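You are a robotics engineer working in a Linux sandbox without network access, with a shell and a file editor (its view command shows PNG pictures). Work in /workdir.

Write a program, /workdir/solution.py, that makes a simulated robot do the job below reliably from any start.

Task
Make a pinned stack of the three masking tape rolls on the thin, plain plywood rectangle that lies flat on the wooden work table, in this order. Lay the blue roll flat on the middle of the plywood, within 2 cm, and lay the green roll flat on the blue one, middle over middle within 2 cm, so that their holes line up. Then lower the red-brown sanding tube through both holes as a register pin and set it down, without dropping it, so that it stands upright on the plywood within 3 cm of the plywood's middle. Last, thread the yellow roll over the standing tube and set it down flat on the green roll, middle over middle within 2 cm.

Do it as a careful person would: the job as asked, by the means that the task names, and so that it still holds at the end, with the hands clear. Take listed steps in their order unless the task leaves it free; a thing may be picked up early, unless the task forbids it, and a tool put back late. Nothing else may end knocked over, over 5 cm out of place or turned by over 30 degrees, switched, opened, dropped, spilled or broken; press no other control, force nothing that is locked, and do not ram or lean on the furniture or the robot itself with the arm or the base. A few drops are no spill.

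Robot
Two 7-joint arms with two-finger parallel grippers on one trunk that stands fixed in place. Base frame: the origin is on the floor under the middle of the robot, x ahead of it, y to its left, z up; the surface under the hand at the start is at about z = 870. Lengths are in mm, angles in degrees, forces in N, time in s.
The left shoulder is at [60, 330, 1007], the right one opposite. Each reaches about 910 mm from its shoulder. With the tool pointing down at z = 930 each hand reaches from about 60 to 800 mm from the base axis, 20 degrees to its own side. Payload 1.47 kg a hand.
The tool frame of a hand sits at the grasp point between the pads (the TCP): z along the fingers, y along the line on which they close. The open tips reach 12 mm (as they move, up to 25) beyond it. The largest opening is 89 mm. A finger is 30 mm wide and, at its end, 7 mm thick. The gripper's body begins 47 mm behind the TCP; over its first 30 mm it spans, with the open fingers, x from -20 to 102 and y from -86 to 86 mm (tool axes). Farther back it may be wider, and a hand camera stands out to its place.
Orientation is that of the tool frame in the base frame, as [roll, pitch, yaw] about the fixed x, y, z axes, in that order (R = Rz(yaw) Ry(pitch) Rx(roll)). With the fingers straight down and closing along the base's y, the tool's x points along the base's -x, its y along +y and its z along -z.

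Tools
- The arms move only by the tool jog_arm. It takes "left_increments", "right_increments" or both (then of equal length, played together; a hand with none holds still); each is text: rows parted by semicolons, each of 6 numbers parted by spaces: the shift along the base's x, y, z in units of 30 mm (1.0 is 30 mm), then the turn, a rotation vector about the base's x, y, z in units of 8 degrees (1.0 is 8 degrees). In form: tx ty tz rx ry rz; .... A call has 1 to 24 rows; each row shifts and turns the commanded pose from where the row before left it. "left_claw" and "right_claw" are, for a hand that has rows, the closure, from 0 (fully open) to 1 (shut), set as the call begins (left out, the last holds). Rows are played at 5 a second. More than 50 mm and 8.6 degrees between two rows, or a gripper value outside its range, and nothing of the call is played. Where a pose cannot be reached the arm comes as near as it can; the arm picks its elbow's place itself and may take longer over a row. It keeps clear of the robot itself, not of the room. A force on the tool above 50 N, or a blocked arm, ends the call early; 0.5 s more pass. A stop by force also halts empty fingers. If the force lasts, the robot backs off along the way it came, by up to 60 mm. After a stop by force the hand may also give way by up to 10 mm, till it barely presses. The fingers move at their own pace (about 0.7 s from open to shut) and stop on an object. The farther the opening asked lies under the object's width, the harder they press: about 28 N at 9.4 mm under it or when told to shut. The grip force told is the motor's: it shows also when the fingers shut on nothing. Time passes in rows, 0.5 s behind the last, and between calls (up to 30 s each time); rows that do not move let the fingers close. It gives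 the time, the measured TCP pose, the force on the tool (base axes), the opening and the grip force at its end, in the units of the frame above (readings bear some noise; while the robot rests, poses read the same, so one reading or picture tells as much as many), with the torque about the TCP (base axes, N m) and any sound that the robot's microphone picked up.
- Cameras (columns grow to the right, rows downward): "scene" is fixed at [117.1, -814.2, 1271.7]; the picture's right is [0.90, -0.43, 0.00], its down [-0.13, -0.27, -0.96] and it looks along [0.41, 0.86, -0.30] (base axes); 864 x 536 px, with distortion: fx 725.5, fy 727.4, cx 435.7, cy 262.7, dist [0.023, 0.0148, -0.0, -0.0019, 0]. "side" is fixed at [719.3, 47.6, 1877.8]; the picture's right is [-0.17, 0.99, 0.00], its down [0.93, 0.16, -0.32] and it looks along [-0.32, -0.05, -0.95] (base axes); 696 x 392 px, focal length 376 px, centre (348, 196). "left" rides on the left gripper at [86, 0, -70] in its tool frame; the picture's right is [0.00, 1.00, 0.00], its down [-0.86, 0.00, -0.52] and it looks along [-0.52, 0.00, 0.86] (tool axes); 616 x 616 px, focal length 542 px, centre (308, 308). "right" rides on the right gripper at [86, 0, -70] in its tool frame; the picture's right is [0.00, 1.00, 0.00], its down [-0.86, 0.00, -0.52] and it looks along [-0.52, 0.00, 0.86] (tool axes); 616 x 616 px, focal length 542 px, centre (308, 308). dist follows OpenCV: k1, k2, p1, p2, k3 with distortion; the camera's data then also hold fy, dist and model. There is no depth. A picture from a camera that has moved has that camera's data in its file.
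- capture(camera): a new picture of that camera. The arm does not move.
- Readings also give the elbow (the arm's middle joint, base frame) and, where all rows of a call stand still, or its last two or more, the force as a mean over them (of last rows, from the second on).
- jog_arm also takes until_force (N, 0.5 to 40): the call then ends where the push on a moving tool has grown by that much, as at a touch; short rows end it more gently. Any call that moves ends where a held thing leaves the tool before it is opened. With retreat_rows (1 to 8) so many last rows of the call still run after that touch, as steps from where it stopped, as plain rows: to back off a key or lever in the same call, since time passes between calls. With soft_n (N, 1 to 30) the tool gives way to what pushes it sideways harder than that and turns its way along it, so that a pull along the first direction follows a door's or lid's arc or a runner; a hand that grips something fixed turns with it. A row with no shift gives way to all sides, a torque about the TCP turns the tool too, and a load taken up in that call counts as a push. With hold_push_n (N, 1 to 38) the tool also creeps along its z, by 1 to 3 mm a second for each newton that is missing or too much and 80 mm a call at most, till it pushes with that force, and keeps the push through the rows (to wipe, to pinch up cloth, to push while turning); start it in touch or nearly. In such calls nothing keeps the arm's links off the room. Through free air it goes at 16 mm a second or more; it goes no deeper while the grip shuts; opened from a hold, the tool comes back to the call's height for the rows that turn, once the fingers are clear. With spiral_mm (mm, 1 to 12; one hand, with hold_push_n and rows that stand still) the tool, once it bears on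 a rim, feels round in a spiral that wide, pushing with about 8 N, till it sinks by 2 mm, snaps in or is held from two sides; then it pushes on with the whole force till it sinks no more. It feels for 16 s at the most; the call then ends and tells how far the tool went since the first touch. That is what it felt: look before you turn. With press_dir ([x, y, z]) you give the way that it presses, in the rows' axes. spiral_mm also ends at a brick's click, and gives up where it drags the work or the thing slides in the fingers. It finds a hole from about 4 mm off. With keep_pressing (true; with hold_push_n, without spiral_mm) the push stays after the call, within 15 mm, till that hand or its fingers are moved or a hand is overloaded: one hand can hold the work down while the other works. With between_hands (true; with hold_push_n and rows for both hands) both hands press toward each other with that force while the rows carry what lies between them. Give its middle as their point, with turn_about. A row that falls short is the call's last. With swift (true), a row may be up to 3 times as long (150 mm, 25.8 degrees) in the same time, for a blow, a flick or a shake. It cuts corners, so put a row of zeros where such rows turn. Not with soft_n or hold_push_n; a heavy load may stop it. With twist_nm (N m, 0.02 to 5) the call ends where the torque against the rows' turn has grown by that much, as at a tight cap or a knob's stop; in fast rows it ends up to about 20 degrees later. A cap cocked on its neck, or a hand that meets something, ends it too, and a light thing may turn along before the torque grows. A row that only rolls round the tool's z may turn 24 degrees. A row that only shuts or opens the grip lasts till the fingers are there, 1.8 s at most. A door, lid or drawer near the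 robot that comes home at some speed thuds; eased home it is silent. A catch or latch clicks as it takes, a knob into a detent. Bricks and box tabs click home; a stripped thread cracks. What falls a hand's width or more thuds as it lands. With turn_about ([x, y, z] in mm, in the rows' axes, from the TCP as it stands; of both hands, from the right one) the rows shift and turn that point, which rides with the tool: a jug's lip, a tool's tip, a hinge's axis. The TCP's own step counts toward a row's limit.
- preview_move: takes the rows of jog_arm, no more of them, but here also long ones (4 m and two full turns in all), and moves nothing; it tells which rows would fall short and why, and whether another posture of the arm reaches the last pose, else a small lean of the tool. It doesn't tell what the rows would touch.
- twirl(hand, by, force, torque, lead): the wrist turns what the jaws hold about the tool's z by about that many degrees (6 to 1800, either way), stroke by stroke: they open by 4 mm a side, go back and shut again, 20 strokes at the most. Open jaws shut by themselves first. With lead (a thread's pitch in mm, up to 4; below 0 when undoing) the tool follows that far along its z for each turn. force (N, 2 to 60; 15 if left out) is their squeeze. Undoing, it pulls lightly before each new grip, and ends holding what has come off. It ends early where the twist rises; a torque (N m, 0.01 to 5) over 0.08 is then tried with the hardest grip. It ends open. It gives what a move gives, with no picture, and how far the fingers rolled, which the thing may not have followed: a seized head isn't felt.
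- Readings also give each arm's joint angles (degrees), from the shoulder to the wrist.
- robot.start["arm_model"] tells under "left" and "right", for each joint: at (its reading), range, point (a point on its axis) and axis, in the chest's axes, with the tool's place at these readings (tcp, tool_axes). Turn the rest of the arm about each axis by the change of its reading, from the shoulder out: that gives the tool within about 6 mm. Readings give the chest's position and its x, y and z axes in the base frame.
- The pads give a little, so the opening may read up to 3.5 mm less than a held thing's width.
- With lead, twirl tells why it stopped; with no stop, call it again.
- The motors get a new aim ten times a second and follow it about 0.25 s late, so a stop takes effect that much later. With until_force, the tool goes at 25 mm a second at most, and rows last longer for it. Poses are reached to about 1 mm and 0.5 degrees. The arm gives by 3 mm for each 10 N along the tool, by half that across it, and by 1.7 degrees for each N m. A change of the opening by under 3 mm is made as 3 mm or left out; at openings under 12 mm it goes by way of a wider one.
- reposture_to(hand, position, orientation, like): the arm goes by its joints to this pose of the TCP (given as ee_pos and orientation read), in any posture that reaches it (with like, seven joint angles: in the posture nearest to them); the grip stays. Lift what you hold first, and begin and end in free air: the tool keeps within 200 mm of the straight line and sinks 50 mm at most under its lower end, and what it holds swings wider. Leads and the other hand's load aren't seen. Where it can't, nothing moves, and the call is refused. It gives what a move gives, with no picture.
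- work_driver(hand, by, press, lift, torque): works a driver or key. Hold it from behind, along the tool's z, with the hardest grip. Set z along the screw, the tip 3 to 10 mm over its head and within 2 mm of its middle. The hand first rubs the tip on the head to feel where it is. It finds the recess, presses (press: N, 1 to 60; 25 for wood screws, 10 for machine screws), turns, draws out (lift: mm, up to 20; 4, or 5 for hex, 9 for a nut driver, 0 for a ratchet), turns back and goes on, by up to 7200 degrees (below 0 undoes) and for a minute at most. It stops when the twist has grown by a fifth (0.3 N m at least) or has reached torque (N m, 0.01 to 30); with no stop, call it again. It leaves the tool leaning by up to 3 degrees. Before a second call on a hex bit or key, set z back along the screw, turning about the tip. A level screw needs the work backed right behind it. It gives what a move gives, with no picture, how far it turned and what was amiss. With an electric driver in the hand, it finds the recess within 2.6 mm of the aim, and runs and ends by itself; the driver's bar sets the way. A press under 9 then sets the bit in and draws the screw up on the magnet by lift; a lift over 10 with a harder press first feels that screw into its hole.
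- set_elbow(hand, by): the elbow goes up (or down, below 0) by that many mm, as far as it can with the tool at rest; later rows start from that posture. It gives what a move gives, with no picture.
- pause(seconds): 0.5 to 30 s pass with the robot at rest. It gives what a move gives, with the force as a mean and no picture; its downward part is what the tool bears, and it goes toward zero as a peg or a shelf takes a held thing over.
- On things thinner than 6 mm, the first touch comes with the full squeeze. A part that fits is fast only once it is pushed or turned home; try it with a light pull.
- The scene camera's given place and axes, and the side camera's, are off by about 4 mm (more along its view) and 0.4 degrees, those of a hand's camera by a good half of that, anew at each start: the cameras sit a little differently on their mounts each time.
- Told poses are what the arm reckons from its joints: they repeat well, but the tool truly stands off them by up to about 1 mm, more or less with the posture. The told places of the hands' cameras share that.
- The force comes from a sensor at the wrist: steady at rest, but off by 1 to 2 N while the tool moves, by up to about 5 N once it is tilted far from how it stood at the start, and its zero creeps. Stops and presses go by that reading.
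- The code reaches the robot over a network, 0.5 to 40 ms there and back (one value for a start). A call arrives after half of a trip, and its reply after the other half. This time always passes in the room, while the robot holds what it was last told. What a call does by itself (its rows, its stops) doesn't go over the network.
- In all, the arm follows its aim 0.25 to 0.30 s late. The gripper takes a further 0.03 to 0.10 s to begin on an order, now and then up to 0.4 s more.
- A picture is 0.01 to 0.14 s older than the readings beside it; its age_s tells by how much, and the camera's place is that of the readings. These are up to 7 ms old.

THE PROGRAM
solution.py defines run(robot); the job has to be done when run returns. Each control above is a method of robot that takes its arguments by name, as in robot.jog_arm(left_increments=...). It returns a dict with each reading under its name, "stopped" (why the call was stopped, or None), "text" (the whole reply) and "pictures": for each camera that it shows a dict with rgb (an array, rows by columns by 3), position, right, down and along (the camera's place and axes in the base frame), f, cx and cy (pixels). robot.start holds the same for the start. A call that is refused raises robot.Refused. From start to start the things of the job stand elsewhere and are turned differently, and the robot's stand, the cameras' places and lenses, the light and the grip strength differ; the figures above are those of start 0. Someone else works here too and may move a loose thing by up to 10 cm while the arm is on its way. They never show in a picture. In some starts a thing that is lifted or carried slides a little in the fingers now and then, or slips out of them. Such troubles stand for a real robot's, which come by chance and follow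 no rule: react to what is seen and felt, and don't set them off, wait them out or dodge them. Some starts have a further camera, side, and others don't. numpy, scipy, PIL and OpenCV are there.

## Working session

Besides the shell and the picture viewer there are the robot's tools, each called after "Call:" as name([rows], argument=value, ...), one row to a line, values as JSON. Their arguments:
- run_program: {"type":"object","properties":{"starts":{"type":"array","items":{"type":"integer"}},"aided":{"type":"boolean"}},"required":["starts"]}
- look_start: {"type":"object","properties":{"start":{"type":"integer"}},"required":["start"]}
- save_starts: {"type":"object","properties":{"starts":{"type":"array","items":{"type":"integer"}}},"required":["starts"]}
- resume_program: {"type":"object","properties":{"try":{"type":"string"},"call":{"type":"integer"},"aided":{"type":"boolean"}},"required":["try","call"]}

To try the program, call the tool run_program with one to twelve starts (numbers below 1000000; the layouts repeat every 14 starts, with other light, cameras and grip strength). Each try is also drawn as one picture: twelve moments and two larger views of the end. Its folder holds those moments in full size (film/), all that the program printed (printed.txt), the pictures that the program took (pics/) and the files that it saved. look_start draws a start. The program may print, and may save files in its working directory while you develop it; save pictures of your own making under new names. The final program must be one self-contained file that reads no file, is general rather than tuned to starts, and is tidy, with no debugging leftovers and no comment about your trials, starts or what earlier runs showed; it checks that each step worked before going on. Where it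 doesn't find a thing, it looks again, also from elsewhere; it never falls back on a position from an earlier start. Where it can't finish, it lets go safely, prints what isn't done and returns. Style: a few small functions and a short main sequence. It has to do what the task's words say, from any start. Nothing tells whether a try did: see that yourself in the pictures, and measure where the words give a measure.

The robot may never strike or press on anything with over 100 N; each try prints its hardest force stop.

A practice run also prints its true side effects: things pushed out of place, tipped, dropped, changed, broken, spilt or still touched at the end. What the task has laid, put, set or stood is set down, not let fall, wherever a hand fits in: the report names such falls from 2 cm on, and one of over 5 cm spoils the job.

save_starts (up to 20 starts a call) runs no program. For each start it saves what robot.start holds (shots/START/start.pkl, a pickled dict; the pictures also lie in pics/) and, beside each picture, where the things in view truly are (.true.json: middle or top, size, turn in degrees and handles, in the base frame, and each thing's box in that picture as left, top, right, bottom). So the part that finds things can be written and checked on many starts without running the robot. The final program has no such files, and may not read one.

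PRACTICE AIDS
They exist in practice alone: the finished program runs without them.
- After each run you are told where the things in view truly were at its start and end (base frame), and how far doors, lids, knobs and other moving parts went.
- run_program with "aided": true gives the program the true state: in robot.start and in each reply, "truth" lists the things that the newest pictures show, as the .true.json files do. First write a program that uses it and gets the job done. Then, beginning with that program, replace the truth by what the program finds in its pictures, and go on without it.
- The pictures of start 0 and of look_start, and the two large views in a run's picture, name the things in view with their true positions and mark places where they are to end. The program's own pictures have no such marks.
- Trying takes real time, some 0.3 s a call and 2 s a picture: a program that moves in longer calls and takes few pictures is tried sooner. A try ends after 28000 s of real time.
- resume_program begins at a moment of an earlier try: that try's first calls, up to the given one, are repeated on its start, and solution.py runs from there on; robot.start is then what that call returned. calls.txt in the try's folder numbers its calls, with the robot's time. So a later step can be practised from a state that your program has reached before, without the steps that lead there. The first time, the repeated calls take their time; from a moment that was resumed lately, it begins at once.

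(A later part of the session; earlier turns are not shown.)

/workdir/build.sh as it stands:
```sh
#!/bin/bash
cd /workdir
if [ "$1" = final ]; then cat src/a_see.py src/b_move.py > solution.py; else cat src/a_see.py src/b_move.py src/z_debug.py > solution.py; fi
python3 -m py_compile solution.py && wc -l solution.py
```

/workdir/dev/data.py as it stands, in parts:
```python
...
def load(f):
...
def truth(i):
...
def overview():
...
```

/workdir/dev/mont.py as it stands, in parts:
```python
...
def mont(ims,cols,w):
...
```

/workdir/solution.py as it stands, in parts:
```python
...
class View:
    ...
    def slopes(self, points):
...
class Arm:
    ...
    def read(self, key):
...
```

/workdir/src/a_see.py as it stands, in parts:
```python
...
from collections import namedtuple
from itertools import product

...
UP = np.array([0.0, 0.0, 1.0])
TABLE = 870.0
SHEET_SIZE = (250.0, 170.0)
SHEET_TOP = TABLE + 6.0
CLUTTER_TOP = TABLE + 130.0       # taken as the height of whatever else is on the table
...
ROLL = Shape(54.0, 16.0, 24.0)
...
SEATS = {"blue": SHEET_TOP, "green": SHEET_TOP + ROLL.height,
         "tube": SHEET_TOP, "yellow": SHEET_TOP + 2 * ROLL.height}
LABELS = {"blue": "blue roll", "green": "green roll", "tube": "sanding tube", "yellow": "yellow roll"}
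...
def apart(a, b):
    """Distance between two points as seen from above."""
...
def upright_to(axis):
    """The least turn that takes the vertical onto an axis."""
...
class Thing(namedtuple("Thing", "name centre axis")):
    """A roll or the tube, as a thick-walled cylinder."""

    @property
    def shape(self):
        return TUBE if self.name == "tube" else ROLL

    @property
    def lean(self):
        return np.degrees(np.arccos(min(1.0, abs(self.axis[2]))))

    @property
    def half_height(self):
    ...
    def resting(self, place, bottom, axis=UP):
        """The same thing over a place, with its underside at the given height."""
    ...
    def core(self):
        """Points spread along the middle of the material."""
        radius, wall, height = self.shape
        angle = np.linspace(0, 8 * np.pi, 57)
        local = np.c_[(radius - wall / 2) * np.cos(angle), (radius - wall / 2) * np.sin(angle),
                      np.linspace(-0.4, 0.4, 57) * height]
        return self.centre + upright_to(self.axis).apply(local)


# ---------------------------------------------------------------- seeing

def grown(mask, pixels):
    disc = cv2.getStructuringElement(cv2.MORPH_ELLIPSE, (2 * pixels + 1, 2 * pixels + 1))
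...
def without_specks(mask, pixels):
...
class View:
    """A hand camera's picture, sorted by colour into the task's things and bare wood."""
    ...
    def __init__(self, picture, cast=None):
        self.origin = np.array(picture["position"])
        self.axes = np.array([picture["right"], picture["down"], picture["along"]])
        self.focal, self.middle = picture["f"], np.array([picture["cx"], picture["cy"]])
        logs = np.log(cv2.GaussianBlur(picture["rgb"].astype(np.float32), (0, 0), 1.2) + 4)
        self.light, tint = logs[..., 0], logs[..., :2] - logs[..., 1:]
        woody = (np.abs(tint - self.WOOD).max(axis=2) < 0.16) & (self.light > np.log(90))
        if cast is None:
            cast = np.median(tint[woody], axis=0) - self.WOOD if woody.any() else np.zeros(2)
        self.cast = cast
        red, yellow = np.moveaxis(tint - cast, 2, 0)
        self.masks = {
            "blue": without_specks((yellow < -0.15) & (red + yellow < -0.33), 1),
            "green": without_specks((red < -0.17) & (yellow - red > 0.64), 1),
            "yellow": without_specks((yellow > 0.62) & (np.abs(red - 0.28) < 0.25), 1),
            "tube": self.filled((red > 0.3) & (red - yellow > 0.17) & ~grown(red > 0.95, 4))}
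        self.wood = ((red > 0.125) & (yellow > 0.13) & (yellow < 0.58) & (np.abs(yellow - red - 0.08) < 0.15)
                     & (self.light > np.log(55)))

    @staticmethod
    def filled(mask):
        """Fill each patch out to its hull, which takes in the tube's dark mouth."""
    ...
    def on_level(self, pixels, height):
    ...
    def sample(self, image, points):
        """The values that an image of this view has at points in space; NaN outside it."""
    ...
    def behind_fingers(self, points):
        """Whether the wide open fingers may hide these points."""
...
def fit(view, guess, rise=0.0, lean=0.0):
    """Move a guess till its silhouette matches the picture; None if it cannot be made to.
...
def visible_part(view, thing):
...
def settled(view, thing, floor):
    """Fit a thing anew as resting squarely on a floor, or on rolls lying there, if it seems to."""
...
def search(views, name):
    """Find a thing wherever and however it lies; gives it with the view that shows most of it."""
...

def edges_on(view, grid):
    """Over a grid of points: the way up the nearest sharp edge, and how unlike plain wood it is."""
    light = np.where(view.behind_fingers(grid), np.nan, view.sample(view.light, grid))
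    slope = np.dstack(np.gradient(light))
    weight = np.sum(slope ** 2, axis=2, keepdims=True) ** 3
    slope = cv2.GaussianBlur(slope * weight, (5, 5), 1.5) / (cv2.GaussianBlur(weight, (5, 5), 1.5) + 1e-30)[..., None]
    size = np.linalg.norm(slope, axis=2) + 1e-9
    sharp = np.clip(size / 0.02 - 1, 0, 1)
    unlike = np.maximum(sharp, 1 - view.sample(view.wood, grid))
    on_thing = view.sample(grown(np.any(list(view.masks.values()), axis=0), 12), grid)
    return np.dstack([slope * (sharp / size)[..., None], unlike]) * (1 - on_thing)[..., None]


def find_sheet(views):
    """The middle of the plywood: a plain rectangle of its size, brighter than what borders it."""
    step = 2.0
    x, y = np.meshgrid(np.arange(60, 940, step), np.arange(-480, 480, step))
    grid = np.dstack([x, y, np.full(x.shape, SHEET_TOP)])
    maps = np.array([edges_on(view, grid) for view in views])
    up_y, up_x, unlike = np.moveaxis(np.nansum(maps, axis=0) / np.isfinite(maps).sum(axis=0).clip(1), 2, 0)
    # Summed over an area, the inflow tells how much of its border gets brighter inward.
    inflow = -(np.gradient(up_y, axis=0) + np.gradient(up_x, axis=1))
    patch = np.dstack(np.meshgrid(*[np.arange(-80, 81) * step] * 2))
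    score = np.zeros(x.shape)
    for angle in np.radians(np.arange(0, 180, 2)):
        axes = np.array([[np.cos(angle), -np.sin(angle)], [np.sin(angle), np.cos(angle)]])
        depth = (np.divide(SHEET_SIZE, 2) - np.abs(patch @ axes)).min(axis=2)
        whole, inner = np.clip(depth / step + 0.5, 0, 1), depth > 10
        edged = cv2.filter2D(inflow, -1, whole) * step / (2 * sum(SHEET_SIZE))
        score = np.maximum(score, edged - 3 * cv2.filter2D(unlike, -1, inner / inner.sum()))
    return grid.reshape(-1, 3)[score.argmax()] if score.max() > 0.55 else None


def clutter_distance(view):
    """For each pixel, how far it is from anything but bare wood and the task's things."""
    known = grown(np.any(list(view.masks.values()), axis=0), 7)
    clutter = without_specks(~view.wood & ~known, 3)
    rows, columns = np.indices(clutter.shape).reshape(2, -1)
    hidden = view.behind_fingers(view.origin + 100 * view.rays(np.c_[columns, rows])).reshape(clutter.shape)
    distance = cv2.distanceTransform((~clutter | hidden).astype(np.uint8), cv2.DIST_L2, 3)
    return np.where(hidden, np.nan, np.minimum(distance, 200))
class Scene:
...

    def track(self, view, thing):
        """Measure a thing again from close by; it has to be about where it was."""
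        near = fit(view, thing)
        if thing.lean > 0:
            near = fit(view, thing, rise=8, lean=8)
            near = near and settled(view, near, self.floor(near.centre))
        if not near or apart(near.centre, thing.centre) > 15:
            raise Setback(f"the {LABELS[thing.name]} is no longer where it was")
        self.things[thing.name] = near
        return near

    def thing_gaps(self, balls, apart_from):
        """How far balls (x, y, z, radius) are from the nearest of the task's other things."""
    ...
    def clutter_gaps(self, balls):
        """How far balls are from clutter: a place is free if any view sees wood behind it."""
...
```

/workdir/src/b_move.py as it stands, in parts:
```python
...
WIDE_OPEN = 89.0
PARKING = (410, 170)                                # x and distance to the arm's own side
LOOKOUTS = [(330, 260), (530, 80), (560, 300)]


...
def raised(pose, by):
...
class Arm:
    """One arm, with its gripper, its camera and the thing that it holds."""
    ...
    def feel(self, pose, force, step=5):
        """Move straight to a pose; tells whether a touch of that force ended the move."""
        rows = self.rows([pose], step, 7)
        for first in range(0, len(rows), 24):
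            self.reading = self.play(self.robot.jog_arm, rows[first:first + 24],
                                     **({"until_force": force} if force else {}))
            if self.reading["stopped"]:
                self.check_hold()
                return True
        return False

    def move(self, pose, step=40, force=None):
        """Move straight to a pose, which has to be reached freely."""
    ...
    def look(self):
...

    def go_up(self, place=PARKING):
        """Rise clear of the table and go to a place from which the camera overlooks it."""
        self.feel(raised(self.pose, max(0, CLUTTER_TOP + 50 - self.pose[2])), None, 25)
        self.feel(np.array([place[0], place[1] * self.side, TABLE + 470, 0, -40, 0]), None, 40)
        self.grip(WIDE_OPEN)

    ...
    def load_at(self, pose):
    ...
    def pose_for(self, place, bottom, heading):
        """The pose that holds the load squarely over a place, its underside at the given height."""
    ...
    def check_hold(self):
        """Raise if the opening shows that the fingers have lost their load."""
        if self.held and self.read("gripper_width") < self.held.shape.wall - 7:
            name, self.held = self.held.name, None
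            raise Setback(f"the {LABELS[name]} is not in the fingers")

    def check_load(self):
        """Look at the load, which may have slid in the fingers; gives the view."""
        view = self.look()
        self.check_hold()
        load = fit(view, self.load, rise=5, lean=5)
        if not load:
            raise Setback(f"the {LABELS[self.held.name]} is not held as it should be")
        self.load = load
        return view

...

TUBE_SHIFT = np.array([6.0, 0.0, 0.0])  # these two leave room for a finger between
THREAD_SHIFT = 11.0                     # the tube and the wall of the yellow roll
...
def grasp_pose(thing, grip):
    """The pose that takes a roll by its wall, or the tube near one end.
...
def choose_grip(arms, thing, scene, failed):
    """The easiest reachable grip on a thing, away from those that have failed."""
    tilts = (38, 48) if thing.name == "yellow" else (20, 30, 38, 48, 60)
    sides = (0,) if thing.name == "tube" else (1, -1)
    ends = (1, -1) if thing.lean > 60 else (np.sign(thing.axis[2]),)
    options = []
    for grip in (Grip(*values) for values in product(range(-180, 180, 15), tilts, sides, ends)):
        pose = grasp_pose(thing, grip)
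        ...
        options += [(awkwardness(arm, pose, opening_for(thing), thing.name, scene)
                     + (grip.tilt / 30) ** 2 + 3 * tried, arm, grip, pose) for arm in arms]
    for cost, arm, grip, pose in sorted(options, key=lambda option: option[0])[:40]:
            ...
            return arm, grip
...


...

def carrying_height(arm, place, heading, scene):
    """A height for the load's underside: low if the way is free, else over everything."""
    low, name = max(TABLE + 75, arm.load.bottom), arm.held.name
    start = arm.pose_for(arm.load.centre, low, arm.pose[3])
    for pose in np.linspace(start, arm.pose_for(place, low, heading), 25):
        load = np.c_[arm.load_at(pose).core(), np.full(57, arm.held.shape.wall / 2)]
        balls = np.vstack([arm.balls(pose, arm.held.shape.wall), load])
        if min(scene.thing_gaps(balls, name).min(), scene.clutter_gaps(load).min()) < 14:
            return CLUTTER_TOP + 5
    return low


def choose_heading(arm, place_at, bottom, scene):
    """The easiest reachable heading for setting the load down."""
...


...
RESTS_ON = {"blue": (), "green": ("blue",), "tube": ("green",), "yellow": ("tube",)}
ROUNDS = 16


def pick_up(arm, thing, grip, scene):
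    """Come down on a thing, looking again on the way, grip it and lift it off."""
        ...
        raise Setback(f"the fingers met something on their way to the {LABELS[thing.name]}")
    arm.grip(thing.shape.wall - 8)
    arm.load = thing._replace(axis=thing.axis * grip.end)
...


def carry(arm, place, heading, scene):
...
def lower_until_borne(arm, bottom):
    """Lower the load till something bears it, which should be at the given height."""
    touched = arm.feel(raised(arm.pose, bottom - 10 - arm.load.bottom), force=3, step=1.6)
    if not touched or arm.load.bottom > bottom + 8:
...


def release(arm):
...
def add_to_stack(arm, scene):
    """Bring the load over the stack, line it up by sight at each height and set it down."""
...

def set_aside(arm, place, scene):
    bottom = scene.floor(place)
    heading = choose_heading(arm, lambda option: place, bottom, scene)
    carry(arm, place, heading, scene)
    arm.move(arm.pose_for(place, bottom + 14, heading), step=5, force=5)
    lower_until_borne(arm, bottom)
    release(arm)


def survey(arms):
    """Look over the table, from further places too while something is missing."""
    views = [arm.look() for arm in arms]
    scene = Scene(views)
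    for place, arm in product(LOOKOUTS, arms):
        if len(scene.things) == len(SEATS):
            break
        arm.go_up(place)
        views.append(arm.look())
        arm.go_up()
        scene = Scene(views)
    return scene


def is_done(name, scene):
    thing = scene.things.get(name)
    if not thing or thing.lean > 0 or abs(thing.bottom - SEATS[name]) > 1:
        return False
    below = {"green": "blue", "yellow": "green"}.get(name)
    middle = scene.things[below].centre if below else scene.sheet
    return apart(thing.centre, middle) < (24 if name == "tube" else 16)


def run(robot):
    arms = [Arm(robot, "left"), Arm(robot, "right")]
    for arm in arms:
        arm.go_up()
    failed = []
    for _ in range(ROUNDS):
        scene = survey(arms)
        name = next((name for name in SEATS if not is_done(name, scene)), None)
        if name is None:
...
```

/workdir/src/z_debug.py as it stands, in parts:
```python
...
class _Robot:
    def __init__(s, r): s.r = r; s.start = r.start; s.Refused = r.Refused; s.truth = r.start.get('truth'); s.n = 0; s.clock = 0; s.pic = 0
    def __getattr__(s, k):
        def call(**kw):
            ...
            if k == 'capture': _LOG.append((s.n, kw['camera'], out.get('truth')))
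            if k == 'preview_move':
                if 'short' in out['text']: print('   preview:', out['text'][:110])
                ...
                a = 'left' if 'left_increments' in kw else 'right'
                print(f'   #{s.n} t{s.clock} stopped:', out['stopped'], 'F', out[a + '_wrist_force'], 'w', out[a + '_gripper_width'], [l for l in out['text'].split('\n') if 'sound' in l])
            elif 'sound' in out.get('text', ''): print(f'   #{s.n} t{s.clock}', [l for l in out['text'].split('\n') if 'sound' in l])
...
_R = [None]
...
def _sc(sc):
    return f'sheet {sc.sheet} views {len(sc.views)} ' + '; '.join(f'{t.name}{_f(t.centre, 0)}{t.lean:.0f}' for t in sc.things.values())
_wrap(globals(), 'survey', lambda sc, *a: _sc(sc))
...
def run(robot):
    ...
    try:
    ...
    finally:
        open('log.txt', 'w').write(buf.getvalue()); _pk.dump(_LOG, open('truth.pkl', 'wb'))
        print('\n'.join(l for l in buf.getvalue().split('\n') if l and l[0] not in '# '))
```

View /workdir/dev/a.png

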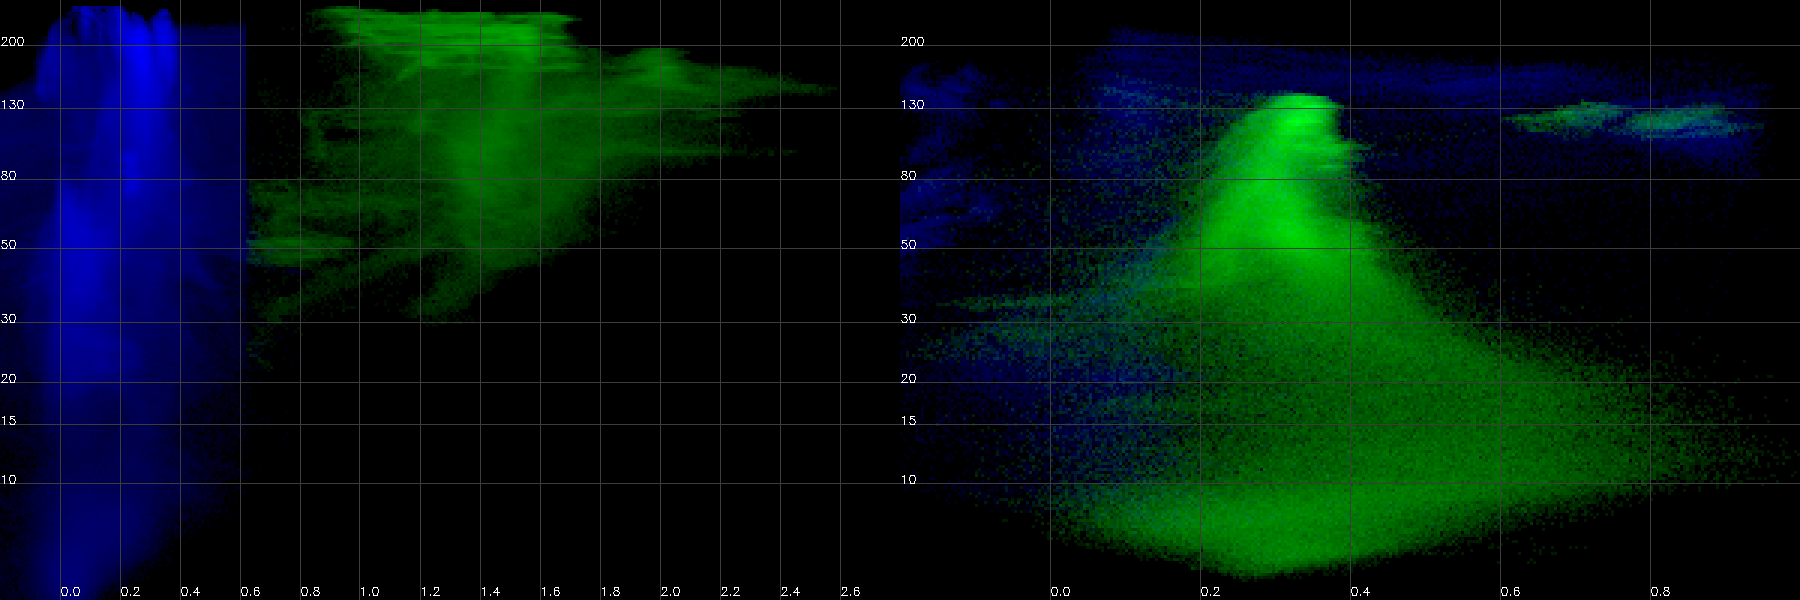

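```bash
cd /workdir; python3 - <<'E'
import re
p='src/a_see.py'; s=open(p).read()
s=s.replace('''        self.masks = {
            "blue": without''','''        shade = np.interp(self.light, np.log([70, 140]), [1, 0])  # wood in shade looks yellower
        self.masks = {
            "blue": without''')
s=s.replace('''without_specks((yellow > 0.62) & (np.abs(red - 0.28) < 0.25), 1)''','''without_specks((yellow > 0.62 + 0.5 * shade) & (np.abs(red - 0.28) < 0.25), 1)''')
s=s.replace('''self.filled((red > 0.3) & (red - yellow > 0.17) & ~grown(red > 0.95, 4))}''','''self.filled((red > 0.3) & (red - yellow > 0.17) & (self.light > np.log(30))
                                & ~grown(red > 0.95, 4))}''')
a=s.index('def edges_on'); 
s=s[:a]+'''def edges_on(view, grid):
    """Over a grid of points: how sharply it gets brighter inward, and how unlike plain wood it is."""
    light = np.where(view.behind_fingers(grid), np.nan, view.sample(view.light, grid))
    slope = np.dstack(np.gradient(light))
    weight = np.sum(slope ** 2, axis=2, keepdims=True) ** 3
    slope = cv2.GaussianBlur(slope * weight, (5, 5), 1.5) / (cv2.GaussianBlur(weight, (5, 5), 1.5) + 1e-30)[..., None]
    size = np.linalg.norm(slope, axis=2) + 1e-9
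    sharp = np.clip(size / 0.02 - 1, 0, 1)
    off_things = 1 - view.sample(grown(view.any_thing, 12), grid)
    up_y, up_x = np.nan_to_num(np.moveaxis(slope, 2, 0) * sharp / size * off_things)
    unlike = np.nan_to_num(np.maximum(sharp, 1 - view.sample(view.wood, grid)) * off_things)
    # Summed over an area, the inflow tells how much of its border gets brighter inward.
    return -np.gradient(up_y, axis=0) - np.gradient(up_x, axis=1), unlike


def find_sheet(view):
    """How well a plain, bright rectangle of the plywood's size fits at best, and its middle."""
    step = 2.0
    x, y = np.meshgrid(np.arange(100, 860, step), np.arange(-380, 380, step) + view.origin[1])
    grid = np.dstack([x, y, np.full(x.shape, SHEET_TOP)])
    inflow, unlike = edges_on(view, grid)
    patch = np.dstack(np.meshgrid(*[np.arange(-80, 81) * step] * 2))
    score = np.zeros(x.shape)
    for angle in np.radians(np.arange(0, 180, 2)):
        axes = np.array([[np.cos(angle), -np.sin(angle)], [np.sin(angle), np.cos(angle)]])
        depth = (np.divide(SHEET_SIZE, 2) - np.abs(patch @ axes)).min(axis=2)
        whole, inner = np.clip(depth / step + 0.5, 0, 1), depth > 10
        edged = cv2.filter2D(inflow, -1, whole) * step / (2 * sum(SHEET_SIZE))
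        score = np.maximum(score, edged - 3 * cv2.filter2D(unlike, -1, inner / inner.sum()))
    return score.max(), grid.reshape(-1, 3)[score.argmax()]


def clutter_distance(view):
    """For each pixel over the table, how far it is from all but bare wood and the task's things."""
    rows, columns = np.indices(view.wood.shape).reshape(2, -1)
    points = view.on_level(np.c_[columns, rows], TABLE).reshape(*view.wood.shape, 3)
    near_edge = np.percentile(points[view.wood, 0], 2) if view.wood.any() else np.inf
    unseen = view.behind_fingers(points) | (points[..., 0] < near_edge + 20)
    clutter = without_specks(~view.wood & ~grown(view.any_thing, 7) & ~unseen, 3)
    distance = cv2.distanceTransform((~clutter).astype(np.uint8), cv2.DIST_L2, 3)
    return np.where(unseen, np.nan, np.minimum(distance, 200))


class Scene:
    """What views from above show: the plywood, the things and the clutter."""

    def __init__(self, earlier):
        self.earlier = earlier.seen if earlier else {}
        self.views, self.clutter = [], []
        self.sheet, self.sheet_view, self.sheet_score = None, None, 0.62
        self.seen = {}    # the things as these views show them
        self.things = {}  # the same, kept up to date by closer looks

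    def add(self, views):
        for view in views:
            self.views.append(view)
            self.clutter.append(clutter_distance(view))
            score, middle = find_sheet(view)
            if score > self.sheet_score:
                self.sheet, self.sheet_view, self.sheet_score = middle, view, score
        self.seen = {}
        for name in reversed(SEATS if self.sheet_view else {}):
            thing = self.in_stack(name) or self.anywhere(name) or self.covered(name)
            if thing:
                self.seen[name] = thing
        self.things = dict(self.seen)

    def floor(self, place):
        return SHEET_TOP if apart(place, self.sheet) < 120 else TABLE

    def in_stack(self, name):
        thing = fit(self.sheet_view, Thing(name, None, UP).resting(self.sheet, SEATS[name]))
        return thing if thing and visible_part(self.sheet_view, thing) > 0.5 else None

    def anywhere(self, name):
        thing, view = search(self.views, name)
        return thing and settled(view, thing, self.floor(thing.centre))

    def covered(self, name):
        """The thing as the survey before showed it, if another now lies over that place."""
        thing = self.earlier.get(name)
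        hidden = thing and any(apart(thing.centre, other.centre) < 40 and other.bottom > thing.centre[2]
                               for other in self.seen.values())
        return thing if hidden else None

'''+s[s.index('    def track(self'):]
s=s.replace('''        self.wood = ((red''','''        self.any_thing = np.any(list(self.masks.values()), axis=0)
        self.wood = ((red''')
open(p,'w').write(s)
E
./build.sh final; cat > dev/t1.py <<'E'
import sys,glob,time,numpy as np
sys.path[:0]=['/workdir/dev','/workdir']
from data import *
import solution as S
from multiprocessing import Pool
def job(a):
    i,ps=a; T=truth(i); out=f'{i:2d} '
    for p in ps:
        v=S.View(p); t=time.process_time(); sc,m=S.find_sheet(v); out+=f"{sc:.2f} e{S.apart(m,T['plywood']):5.1f} | "
    sc=S.Scene(None); sc.sheet_score=0.3; sc.add([S.View(p) for p in ps])
    for n in S.SEATS:
        th=sc.things.get(n); out+=f' {n}:'+(f"{np.round(th.centre-T[n]).astype(int)} {th.lean:.0f}" if th else 'NONE')
    return out+f' {time.process_time()-t:.1f}s'
with Pool(4) as P:
    for o in P.map(job,list(overview())): print(o)
E
nproc; python3 dev/t1.py
```

```text
751 solution.py
2
 0 0.33 e 43.1 | 0.98 e  2.8 |  blue:[-2  0  0] 0 green:[-1  0  0] 0 tube:[0 0 0] 0 yellow:[0 0 0] 0 7.4s
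 1 0.32 e  5.4 | 0.72 e  4.0 |  blue:[0 3 0] 0 green:[-3  4  0] 0 tube:[-2  5  0] 0 yellow:[-1  4  0] 0 7.2s
10 0.51 e  4.2 | 0.42 e465.0 |  blue:[-3 -5  0] 0 green:[-2 -5  0] 0 tube:[-2 -5  0] 0 yellow:[-2 -5  0] 0 5.0s
11 0.60 e  5.5 | 0.42 e496.4 |  blue:[4 0 0] 0 green:[4 0 0] 0 tube:[3 1 0] 0 yellow:[5 2 0] 0 4.9s
12 0.35 e229.2 | 0.63 e  2.7 |  blue:[0 0 0] 0 green:[ 1 -2  0] 0 tube:[ 1 -1  0] 0 yellow:[ 2 -2  0] 0 6.9s
13 0.57 e  1.9 | 0.69 e  5.1 |  blue:[ 3 -3  0] 0 green:[ 2 -3  0] 0 tube:[ 0 -1  0] 0 yellow:[ 4 -1  0] 0 6.9s
 3 0.48 e  5.4 | 0.42 e443.3 |  blue:[1 3 0] 0 green:[2 2 0] 0 tube:[3 4 0] 0 yellow:[3 3 0] 0 4.7s
 4 0.39 e245.3 | 0.87 e  3.4 |  blue:[ 0 -1  0] 0 green:[ 6 -5  0] 0 tube:[ 4 -3  0] 0 yellow:[ 7 -3  0] 0 7.7s
 5 0.41 e  3.0 | 0.45 e  5.0 |  blue:[3 6 0] 0 green:[ 1 -3  0] 0 tube:[ 2 -1  0] 0 yellow:[ 3 -3  0] 0 6.6s
 7 0.38 e  1.2 | 0.31 e  5.0 |  blue:[-3 -1  0] 0 green:[-3 -1  0] 0 tube:[-3 -1  0] 0 yellow:[-2 -1  0] 0 6.8s
 8 0.79 e  1.0 | 0.64 e224.1 |  blue:[0 1 0] 0 green:[0 1 0] 0 tube:[-1  1  0] 0 yellow:[-1  1  0] 0 6.8s
 9 0.26 e182.3 | 0.79 e  3.4 |  blue:[3 0 0] 0 green:[0 0 0] 0 tube:[1 1 0] 0 yellow:[1 0 0] 0 7.3s
```

```bash
cd /workdir; cat > dev/t4.py <<'E'
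import sys,glob,time,numpy as np,cv2
sys.path[:0]=['/workdir/dev','/workdir']
from data import *
from mont import mont
import solution as S
ims=[]
for i,ps in overview():
    if i not in (8,10,3,7): continue
    for p in ps:
        v=S.View(p); sc,m=S.find_sheet(v)
        im=p['rgb'][:,:,::-1].copy(); px=(v.middle+v.focal*v.slopes(m)).astype(int); cv2.circle(im,tuple(map(int,px)),8,(0,0,255),-1)
        ims.append((f'{i} {sc:.2f}',im))
cv2.imwrite('dev/a.png',mont(ims,4,400))
E
python3 dev/t4.py
```

```text
(no output)
```

View /workdir/dev/a.png

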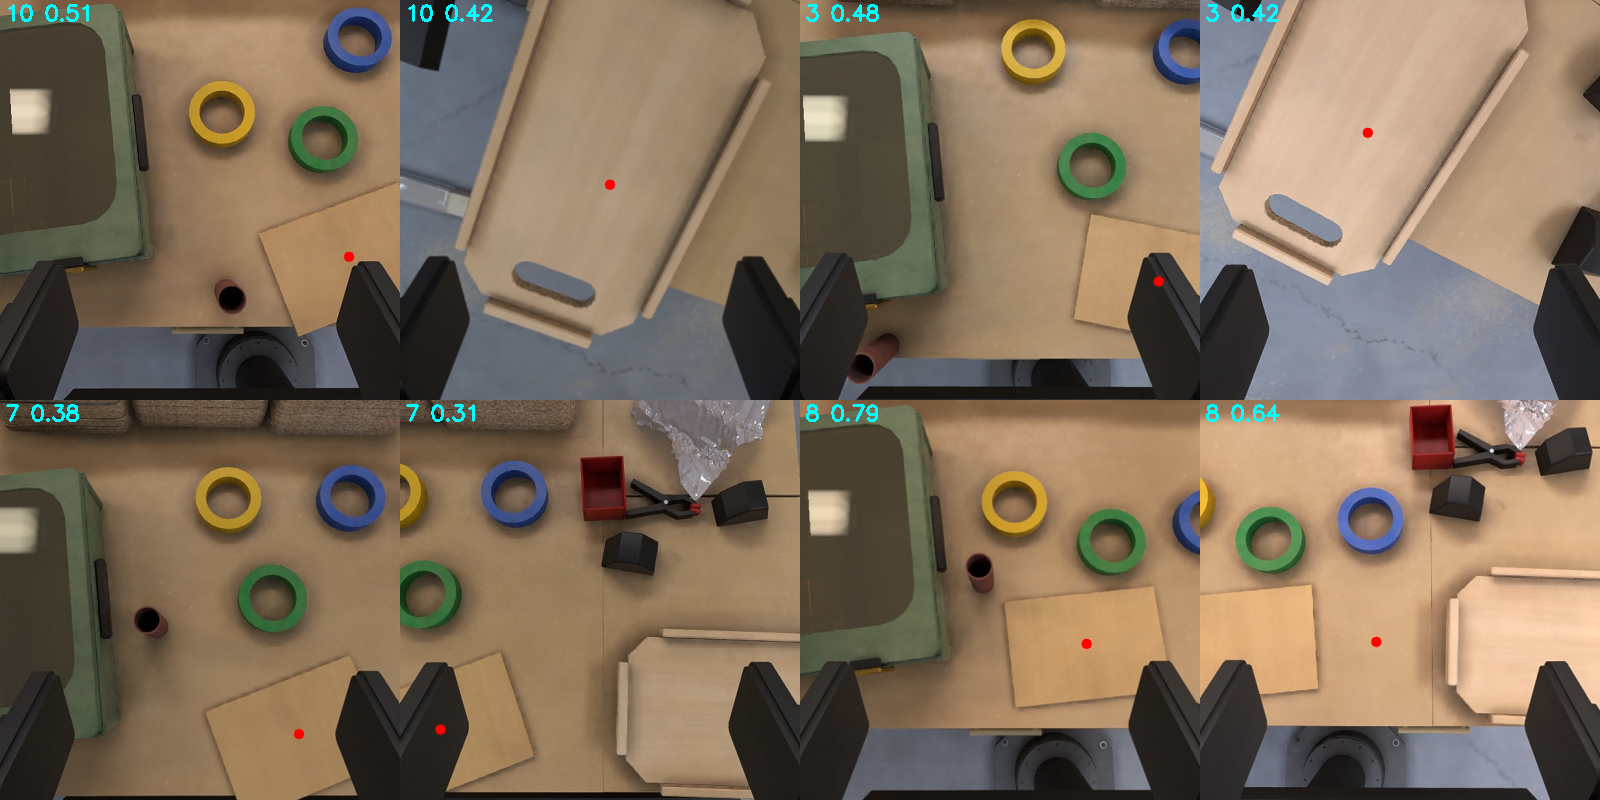

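```bash
cd /workdir; cat > dev/t5.py <<'E'
import sys,glob,time,numpy as np,cv2
sys.path[:0]=['/workdir/dev','/workdir']
from data import *
import solution as S
def stats(p,T):
    v=S.View(p)
    logs=np.log(cv2.GaussianBlur(p['rgb'].astype(np.float32),(0,0),1.2)+4); t=logs[...,:2]-logs[...,1:]
    a=np.radians(T['yaw']); R=np.array([[np.cos(a),np.sin(a)],[-np.sin(a),np.cos(a)]])
    u=np.dstack(np.meshgrid(*[np.arange(-170,171,2.)]*2)); 
    best=None
    d=(np.array([125,85])-np.abs(u)).min(axis=2)
    g=np.dstack([u@R+T['plywood'][:2],np.full(d.shape,876)])
    ok=(v.sample(v.wood,g)>0.99)&~v.behind_fingers(g)
    i=ok&(d>8)&(d<30); o=ok&(d<-12)&(d>-34)
    if i.sum()<1000: return ''
    return ' '.join(f'{v.sample(im,g)[i].mean()-v.sample(im,g)[o].mean():6.3f}' for im in (v.light,t[...,0],t[...,1]))
for i,ps in overview():
    print(i,' | '.join(stats(p,truth(i)) for p in ps))
for i in range(20):
    print(i,' | '.join(stats(load(f'shots/{i}/pics/000_{c}.png'),truth(i)) for c in ('left','right')))
E
python3 dev/t5.py
```

```text
0  |  0.164  0.030  0.076
1  |  0.073  0.032  0.073
10  0.093  0.033  0.078 | 
11  0.080  0.031  0.074 | 
12  |  0.087  0.026  0.074
13  0.154  0.036  0.079 |  0.138  0.034  0.076
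3  0.143  0.036  0.074 | 
4  |  0.134  0.027  0.070
5  0.095  0.037  0.076 |  0.066  0.033  0.071
7  0.094  0.033  0.081 |  0.081  0.031  0.076
8  0.162  0.032  0.078 |  0.152  0.027  0.069
9  |  0.075  0.033  0.077
0  |  0.166  0.033  0.084
1  0.071  0.039  0.087 |  0.042  0.040  0.091
2  0.060  0.041  0.092 |  0.055  0.040  0.097
3  | 
4  0.083  0.035  0.078 |  0.139  0.035  0.088
5  0.079  0.044  0.093 | 
6  |  0.128  0.032  0.086
7  | 
8  0.123  0.041  0.095 |  0.112  0.039  0.083
9  0.084  0.038  0.083 |  0.067  0.036  0.088
10  0.075  0.043  0.090 | 
11  0.141  0.044  0.094 | 
12  0.072  0.036  0.083 |  0.077  0.037  0.086
13  0.235  0.049  0.097 |  0.122  0.047  0.106
14  |  0.176  0.034  0.085
15  |  0.076  0.039  0.089
16  0.106  0.039  0.087 |  0.055  0.039  0.091
17  0.114  0.038  0.081 | 
18  0.076  0.037  0.081 |  0.140  0.036  0.089
19  0.093  0.043  0.100 | 
```

```bash
cd /workdir; cat > dev/t6.py <<'E'
import sys,glob,time,numpy as np,cv2
sys.path[:0]=['/workdir/dev','/workdir']
from data import *
import solution as S
from solution import *
from mont import mont
def find(view,p):
    logs=np.log(cv2.GaussianBlur(p['rgb'].astype(np.float32),(0,0),1.2)+4); warm=logs[...,0]-logs[...,2]
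    step = 2.0
    x, y = np.meshgrid(np.arange(100, 860, step), np.arange(-380, 380, step) + view.origin[1])
    grid = np.dstack([x, y, np.full(x.shape, SHEET_TOP)])
    warmth=view.sample(np.where(grown(~view.wood,4),np.nan,warm),grid)
    up_y,up_x=np.nan_to_num(np.gradient(warmth))
    inflow=-np.gradient(up_y, axis=0) - np.gradient(up_x, axis=1)
    patch = np.dstack(np.meshgrid(*[np.arange(-80, 81) * step] * 2))
    score = np.zeros(x.shape)
    for angle in np.radians(np.arange(0, 180, 2)):
        axes = np.array([[np.cos(angle), -np.sin(angle)], [np.sin(angle), np.cos(angle)]])
        depth = (np.divide(SHEET_SIZE, 2) - np.abs(patch @ axes)).min(axis=2)
        score = np.maximum(score, cv2.filter2D(inflow, -1, np.clip(depth/10+.5,0,1))*10/840/0.11)
    return score,grid,warmth
items=[(i,p) for i,ps in overview() for p in ps]
for f in ['004_start1/pics/135_right','004_start1/pics/193_right','004_start5/pics/053_right','004_start5/pics/059_left','004_start5/pics/068_right']:
    items.append((int(f.split('/')[0].split('start')[1]),load('runs/'+f+'.png')))
ims=[]
for i,p in items:
    v=S.View(p); sc,g,w=find(v,p); T=truth(i)['plywood']; d=np.hypot(g[...,0]-T[0],g[...,1]-T[1])
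    m=g.reshape(-1,3)[sc.argmax()]
    print(i,f'true {sc[d<12].max() if (d<12).any() else 0:.2f} err {S.apart(m,T):.1f} near-false {sc[d>20].max():.2f} false {sc[d>110].max():.2f}  old {S.find_sheet(v)[0]:.2f}')
    ims.append((i,cv2.applyColorMap(np.clip(np.nan_to_num((w-np.nanmedian(w))*600+128),0,255).astype(np.uint8),cv2.COLORMAP_VIRIDIS)))
cv2.imwrite('dev/a.png',mont(ims[-12:],6,300))
E
python3 dev/t6.py
```

```text
0 true 0.29 err 53.7 near-false 0.33 false 0.29  old 0.33
0 true 0.85 err 2.8 near-false 0.46 false 0.33  old 0.98
1 true 0.49 err 11.2 near-false 0.43 false 0.37  old 0.32
1 true 0.57 err 4.0 near-false 0.36 false 0.36  old 0.72
10 true 0.44 err 0.3 near-false 0.37 false 0.17  old 0.51
10 true 0.00 err 538.4 near-false 0.61 false 0.61  old 0.42
11 true 0.66 err 8.2 near-false 0.44 false 0.33  old 0.60
11 true 0.00 err 566.0 near-false 0.62 false 0.62  old 0.42
12 true 0.42 err 4.9 near-false 0.41 false 0.32  old 0.35
12 true 0.40 err 3.0 near-false 0.33 false 0.30  old 0.63
13 true 0.61 err 2.6 near-false 0.42 false 0.29  old 0.57
13 true 0.73 err 3.2 near-false 0.45 false 0.45  old 0.69
3 true 0.48 err 9.8 near-false 0.40 false 0.40  old 0.48
3 true 0.00 err 516.1 near-false 0.61 false 0.61  old 0.42
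4 true 0.41 err 5.1 near-false 0.38 false 0.19  old 0.39
4 true 0.64 err 1.6 near-false 0.38 false 0.36  old 0.87
5 true 0.61 err 799.2 near-false 0.99 false 0.99  old 0.41
5 true 0.51 err 7.0 near-false 0.40 false 0.40  old 0.45
7 true 0.53 err 1.6 near-false 0.37 false 0.31  old 0.38
7 true 0.44 err 488.9 near-false 0.45 false 0.45  old 0.31
8 true 0.78 err 2.5 near-false 0.45 false 0.31  old 0.79
8 true 0.42 err 3.7 near-false 0.40 false 0.40  old 0.64
9 true 0.35 err 6.3 near-false 0.33 false 0.32  old 0.26
9 true 0.86 err 2.2 near-false 0.55 false 0.55  old 0.79
1 true 0.65 err 3.3 near-false 0.35 false 0.35  old 0.72
1 true 0.66 err 3.0 near-false 0.35 false 0.35  old 0.64
5 true 0.58 err 6.9 near-false 0.39 false 0.38  old 0.31
5 true 0.54 err 3.2 near-false 0.46 false 0.24  old 0.42
5 true 0.45 err 6.3 near-false 0.38 false 0.37  old 0.48
```

View /workdir/dev/a.png

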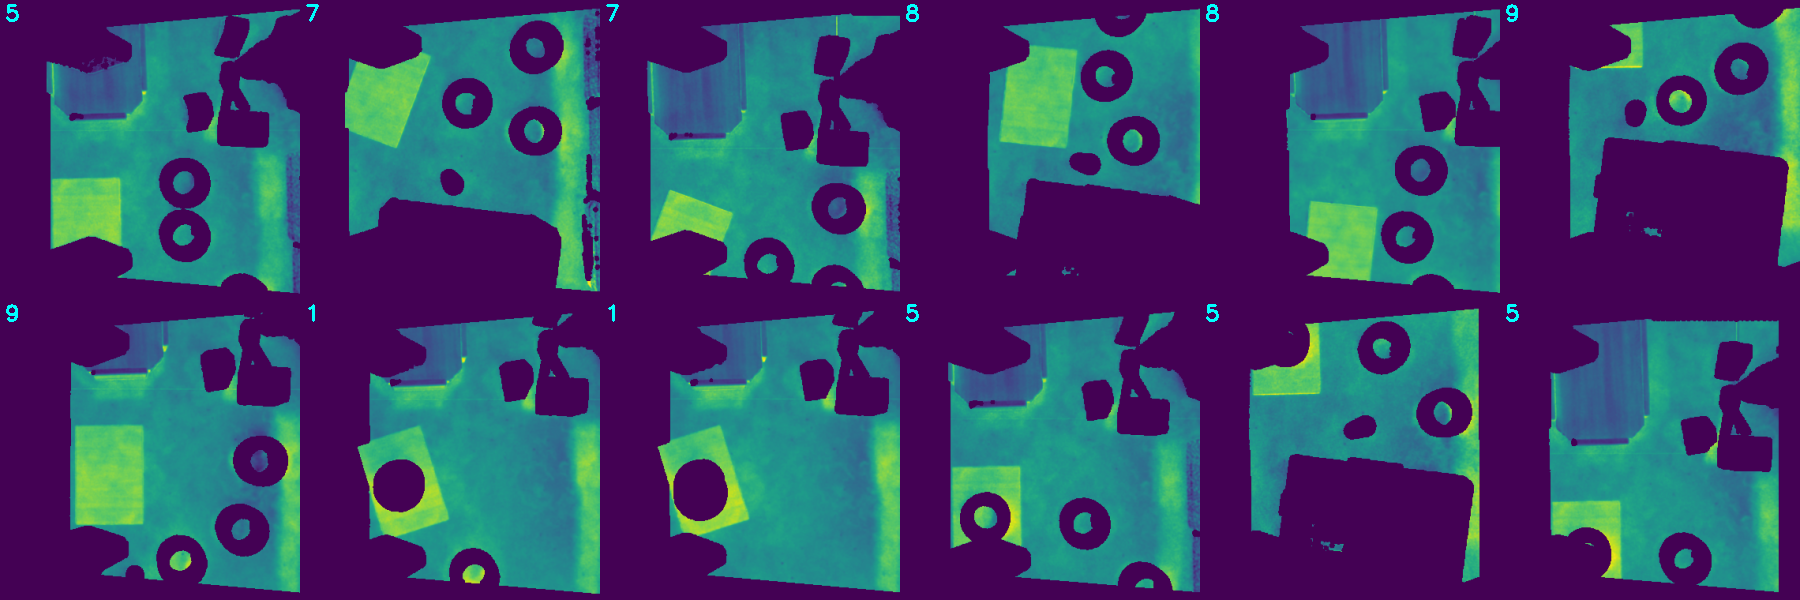

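```bash
cd /workdir; python3 - <<'E'
p='src/a_see.py'; s=open(p).read()
s=s.replace('''                     & (self.light > np.log(55)))
''','''                     & (self.light > np.log(55)))
        self.warmth = red + yellow - self.WOOD.sum()  # about 0 on the table and 0.11 on the plywood
''')
s=s.replace('''and how unlike plain wood it is."""''','''and how unlike plywood it is."""''')
s=s.replace('''    unlike = np.nan_to_num(np.maximum(sharp, 1 - view.sample(view.wood, grid)) * off_things)
''','''    pale = np.clip(0.25 - 5 * view.sample(view.warmth, grid), 0, 0.25)
    unlike = np.nan_to_num(np.max([sharp, pale, 1 - view.sample(view.wood, grid)], axis=0) * off_things)
''')
s=s.replace("    return score.max(), grid","    global DBG; DBG=score,grid\n    return score.max(), grid")
open(p,'w').write(s)
E
./build.sh final; sed -i '/global DBG/d' src/a_see.py; cat > dev/t6.py <<'E'
import sys,glob,time,numpy as np,cv2
sys.path[:0]=['/workdir/dev','/workdir']
from data import *
import solution as S
items=[(i,p) for i,ps in overview() for p in ps]
for f in ['004_start1/pics/135_right','004_start1/pics/193_right','004_start5/pics/053_right','004_start5/pics/059_left','004_start5/pics/068_right']:
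    items.append((int(f.split('/')[0].split('start')[1]),load('runs/'+f+'.png')))
for i,p in items:
    v=S.View(p); _,m=S.find_sheet(v); sc,g=S.DBG; T=truth(i)['plywood']; d=np.hypot(g[...,0]-T[0],g[...,1]-T[1])
    print(i,f'true {sc[d<12].max() if (d<12).any() else 0:.2f} err {S.apart(m,T):.1f} near-false {sc[d>20].max():.2f} false {sc[d>110].max():.2f} medwarm {np.median(v.warmth[v.wood]):.3f}')
E
python3 dev/t6.py
```

```text
754 solution.py
0 true 0.23 err 43.1 near-false 0.33 false 0.06 medwarm 0.000
0 true 0.98 err 2.8 near-false 0.33 false 0.30 medwarm 0.003
1 true 0.32 err 5.4 near-false 0.20 false 0.09 medwarm -0.000
1 true 0.72 err 4.0 near-false 0.43 false 0.18 medwarm -0.001
10 true 0.51 err 4.2 near-false 0.38 false 0.18 medwarm 0.001
10 true 0.00 err 488.4 near-false 0.25 false 0.25 medwarm 0.001
11 true 0.60 err 5.5 near-false 0.36 false 0.14 medwarm 0.000
11 true 0.00 err 519.3 near-false 0.26 false 0.26 medwarm 0.000
12 true 0.25 err 53.2 near-false 0.25 false 0.14 medwarm 0.000
12 true 0.63 err 2.7 near-false 0.38 false 0.17 medwarm 0.000
13 true 0.57 err 1.9 near-false 0.32 false 0.16 medwarm -0.003
13 true 0.69 err 5.1 near-false 0.35 false 0.24 medwarm 0.001
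3 true 0.48 err 5.4 near-false 0.22 false 0.16 medwarm -0.001
3 true 0.00 err 464.6 near-false 0.23 false 0.23 medwarm 0.001
4 true 0.17 err 400.0 near-false 0.29 false 0.29 medwarm -0.002
4 true 0.87 err 3.4 near-false 0.38 false 0.10 medwarm -0.001
5 true 0.41 err 3.0 near-false 0.22 false 0.16 medwarm 0.002
5 true 0.45 err 5.0 near-false 0.25 false 0.14 medwarm -0.002
7 true 0.38 err 1.2 near-false 0.34 false 0.18 medwarm -0.002
7 true 0.31 err 5.0 near-false 0.19 false 0.14 medwarm 0.001
8 true 0.79 err 1.0 near-false 0.31 false 0.11 medwarm -0.000
8 true 0.47 err 1.0 near-false 0.25 false 0.17 medwarm -0.000
9 true 0.17 err 0.0 near-false 0.15 false 0.06 medwarm 0.001
9 true 0.79 err 3.4 near-false 0.51 false 0.31 medwarm -0.001
1 true 0.72 err 1.3 near-false 0.40 false 0.19 medwarm -0.001
1 true 0.64 err 2.3 near-false 0.35 false 0.19 medwarm -0.002
5 true 0.31 err 6.9 near-false 0.14 false 0.14 medwarm -0.001
5 true 0.42 err 1.4 near-false 0.29 false 0.20 medwarm 0.010
5 true 0.46 err 4.0 near-false 0.22 false 0.17 medwarm 0.000
```

```bash
cd /workdir; python3 - <<'E'
p='src/a_see.py'; s=open(p).read()
s=s.replace("None, None, 0.62","None, None, 0.45")
s+='''
    def free_place(self, thing):
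        """A place on the bare table, off the plywood and near the thing, where it can be put aside."""
        places = np.array(list(product(np.arange(self.sheet[0], 720, 20), range(-200, 201, 20), [TABLE])))
        balls = np.c_[places, np.full(len(places), ROLL.radius)]
        room = np.min([self.thing_gaps(balls, thing.name), self.clutter_gaps(balls),
                       np.linalg.norm(places - self.sheet, axis=1) - 190], axis=0)
        return places[np.argmax(np.minimum(room, 35) - np.linalg.norm(places - thing.centre, axis=1) / 20)]
'''
open(p,'w').write(s)

p='src/b_move.py'; s=open(p).read()
s=s.replace('''PARKING = (410, 170)                                # x and distance to the arm's own side
LOOKOUTS = [(330, 260), (530, 80), (560, 300)]
''','')
s=s.replace("rows = self.rows([pose], step, 7)","rows = self.rows([pose], step, 6)")
a=s.index("    def go_up"); b=s.index("    @property\n    def load(")
s=s[:a]+'''    def go_up(self, x, y):
        """Rise clear of the table and go to a place from which the camera overlooks it."""
        if self.pose[2] < CLUTTER_TOP + 40:
            self.feel(raised(self.pose, CLUTTER_TOP + 50 - self.pose[2]), None, 25)
        self.feel(np.array([x, y, TABLE + 470, 0, -40, 0]), None, 40)
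        if self.read("gripper_width") < WIDE_OPEN - 5:
            self.grip(WIDE_OPEN)

'''+s[b:]
s=s.replace("self.held.shape.wall - 7:","self.held.shape.wall - 5:")
s=s.replace("load = fit(view, self.load, rise=5, lean=5)","load = fit(view, self.load) or fit(view, self.load, rise=8, lean=8)")
s=s.replace("TUBE_SHIFT = np.array([6.0,","TUBE_SHIFT = np.array([7.0,")
s=s.replace('''+ (grip.tilt / 30) ** 2 + 3 * tried, arm, grip, pose) for arm in arms]''','''+ (grip.tilt / 30) ** 2 + 3 * tried + 2 * (thing.name == "yellow" and grip.side == arm.side),
                     arm, grip, pose) for arm in arms]''')
a=s.index("def carrying_height"); b=s.index("def choose_heading")
s=s[:a]+'''def carrying_height(arm, place, heading, scene):
    """The least height for the load's underside at which its way to a place is free."""
    for height in (TABLE + 50, TABLE + 75, TABLE + 100):
        way = np.linspace(arm.pose_for(arm.load.centre, height, arm.pose[3]), arm.pose_for(place, height, heading), 25)
        balls = np.vstack([np.vstack([arm.balls(pose, arm.read("gripper_width")), arm.load_at(pose).balls()])
                           for pose in way])
        if min(scene.thing_gaps(balls, arm.held.name).min(), scene.clutter_gaps(balls).min()) > 14:
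            return height
    return CLUTTER_TOP + 5


'''+s[b:]
s=s.replace("arm.grip(thing.shape.wall - 8)","arm.grip(thing.shape.wall - 9)")
s=s.replace("force=3, step=1.6","force=4, step=1.6")
a=s.index("def set_aside")
s=s[:a]+'''def set_aside(arm, place, scene):
    heading = choose_heading(arm, lambda option: place, TABLE, scene)
    carry(arm, place, heading, scene)
    arm.move(arm.pose_for(place, TABLE + 14, heading), step=5, force=5)
    lower_until_borne(arm, TABLE)
    release(arm)


def let_go_safely(arm, place, scene):
    """Free the hand after a setback: a load goes to a free place, or else down where it is."""
    with suppress(Setback):
        if arm.held:
            set_aside(arm, place, scene)
    with suppress(Setback):
        if arm.held:
            arm.feel(raised(arm.pose, TABLE - 10 - arm.load.bottom), force=4, step=3)
    with suppress(Setback):
        if arm.pose[2] < CLUTTER_TOP + 40:
            release(arm)


def survey(arms, earlier):
    """Look over the table, from further places too while something is missing."""
    scene, lookouts = Scene(earlier), LOOKOUTS
    if earlier:  # first with one camera over the plywood
        x, y, _ = earlier.sheet
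        lookouts = [(min(x + 50, 400), y - np.copysign(max(abs(y), 110), y))] + LOOKOUTS
    for x, shift in lookouts:
        for arm in arms:
            arm.go_up(x, shift + 170 * arm.side)
        scene.add([arm.look() for arm in arms])
        if len(scene.things) == len(SEATS):
            break
    for arm in arms:
        arm.go_up(350, 300 * arm.side)
    return scene


def is_in_place(name, scene):
    thing = scene.seen.get(name)
    if not thing or thing.lean > 0 or abs(thing.bottom - SEATS[name]) > 1:
        return False
    below = scene.seen.get({"green": "blue", "yellow": "green"}.get(name))
    return apart(thing.centre, below.centre if below else scene.sheet) < (24 if name == "tube" else 16)


def in_the_way(to_do, scene):
    """The last thing of the open steps that lies at the stack or on the next thing."""
    first = scene.things[to_do[0]]
    for thing in filter(None, map(scene.things.get, reversed(to_do[1:]))):
        on_first = thing.bottom > first.centre[2] and apart(thing.centre, first.centre) < 100
        if on_first or apart(thing.centre, scene.sheet) < thing.shape.radius + ROLL.radius + 15:
            return thing
    return None


def transfer(arms, thing, to_stack, scene, failed):
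    """Take a thing to the stack, or else aside; tells whether it was set down there."""
    arm, grip = choose_grip(arms, thing, scene, failed)
    try:
        pick_up(arm, thing, grip, scene)
        if to_stack:
            add_to_stack(arm, scene)
        else:
            set_aside(arm, scene.free_place(thing), scene)
        return True
    except (Setback, arm.robot.Refused) as setback:
        print(f"Setback: {setback}.")
        failed.append(grasp_pose(thing, grip))
        let_go_safely(arm, scene.free_place(thing), scene)
        return False


def run(robot):
    arms = [Arm(robot, "left"), Arm(robot, "right")]
    scene, laid, failed = None, set(), []
    for rounds_left in range(ROUNDS, -1, -1):
        scene = survey(arms, scene)
        to_do = list(dropwhile(lambda name: name in laid and is_in_place(name, scene), SEATS))
        if not to_do or not rounds_left or to_do[0] not in scene.things:
            break
        laid -= set(to_do)
        obstacle = in_the_way(to_do, scene)
        try:
            if transfer(arms, obstacle or scene.things[to_do[0]], not obstacle, scene, failed) and not obstacle:
                laid.add(to_do[0])
        except Setback as setback:
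            print(f"Setback: {setback}.")
            break
    print(f"Not done: {', '.join(LABELS[name] for name in to_do)}." if to_do else "The stack is complete.")
'''
s=s.replace('''ROUNDS = 16
''','''LOOKOUTS = [(400, 0), (350, 120), (350, -120), (540, 100), (540, -100)]  # x, and y midway between the hands
ROUNDS = 16
''')
open(p,'w').write(s)

p='src/a_see.py'; s=open(p).read()
s=s.replace("from itertools import product","from contextlib import suppress\nfrom itertools import dropwhile, product")
s=s.replace('''        return self.centre + upright_to(self.axis).apply(local)
''','''        return self.centre + upright_to(self.axis).apply(local)

    def balls(self):
        """The thing as balls (x, y, z, radius)."""
        return np.c_[self.core(), np.full(57, self.shape.wall / 2)]
''')
s=s.replace("np.linspace(-0.4, 0.4, 57) * height]","np.linspace(-0.5, 0.5, 57) * (height - wall)]")
open(p,'w').write(s)

p='src/z_debug.py'; s=open(p).read()
s=s.replace("            if k == 'preview_move':","""            for a in ('left', 'right'):
                if a + '_elbow' in out and out[a + '_elbow'][2] < s.elbow[a][2]: s.elbow[a] = out[a + '_elbow']
            if k == 'preview_move':""")
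s=s.replace("s.pic = 0","s.pic = 0; s.elbow = {'left': [0, 0, 9999], 'right': [0, 0, 9999]}")
s=s.replace("out['stopped'], 'F'","out['stopped'][:75], 'F'")
s=s.replace("f'sheet {sc.sheet} views","f'sheet {sc.sheet} {sc.sheet_score:.2f} views")
s=s.replace("        open('log.txt'","        buf.write(f'# lowest elbows {_R[0].elbow}\\n')\n        open('log.txt'")
open(p,'w').write(s)
E
./build.sh
```

```text
862 solution.py
```

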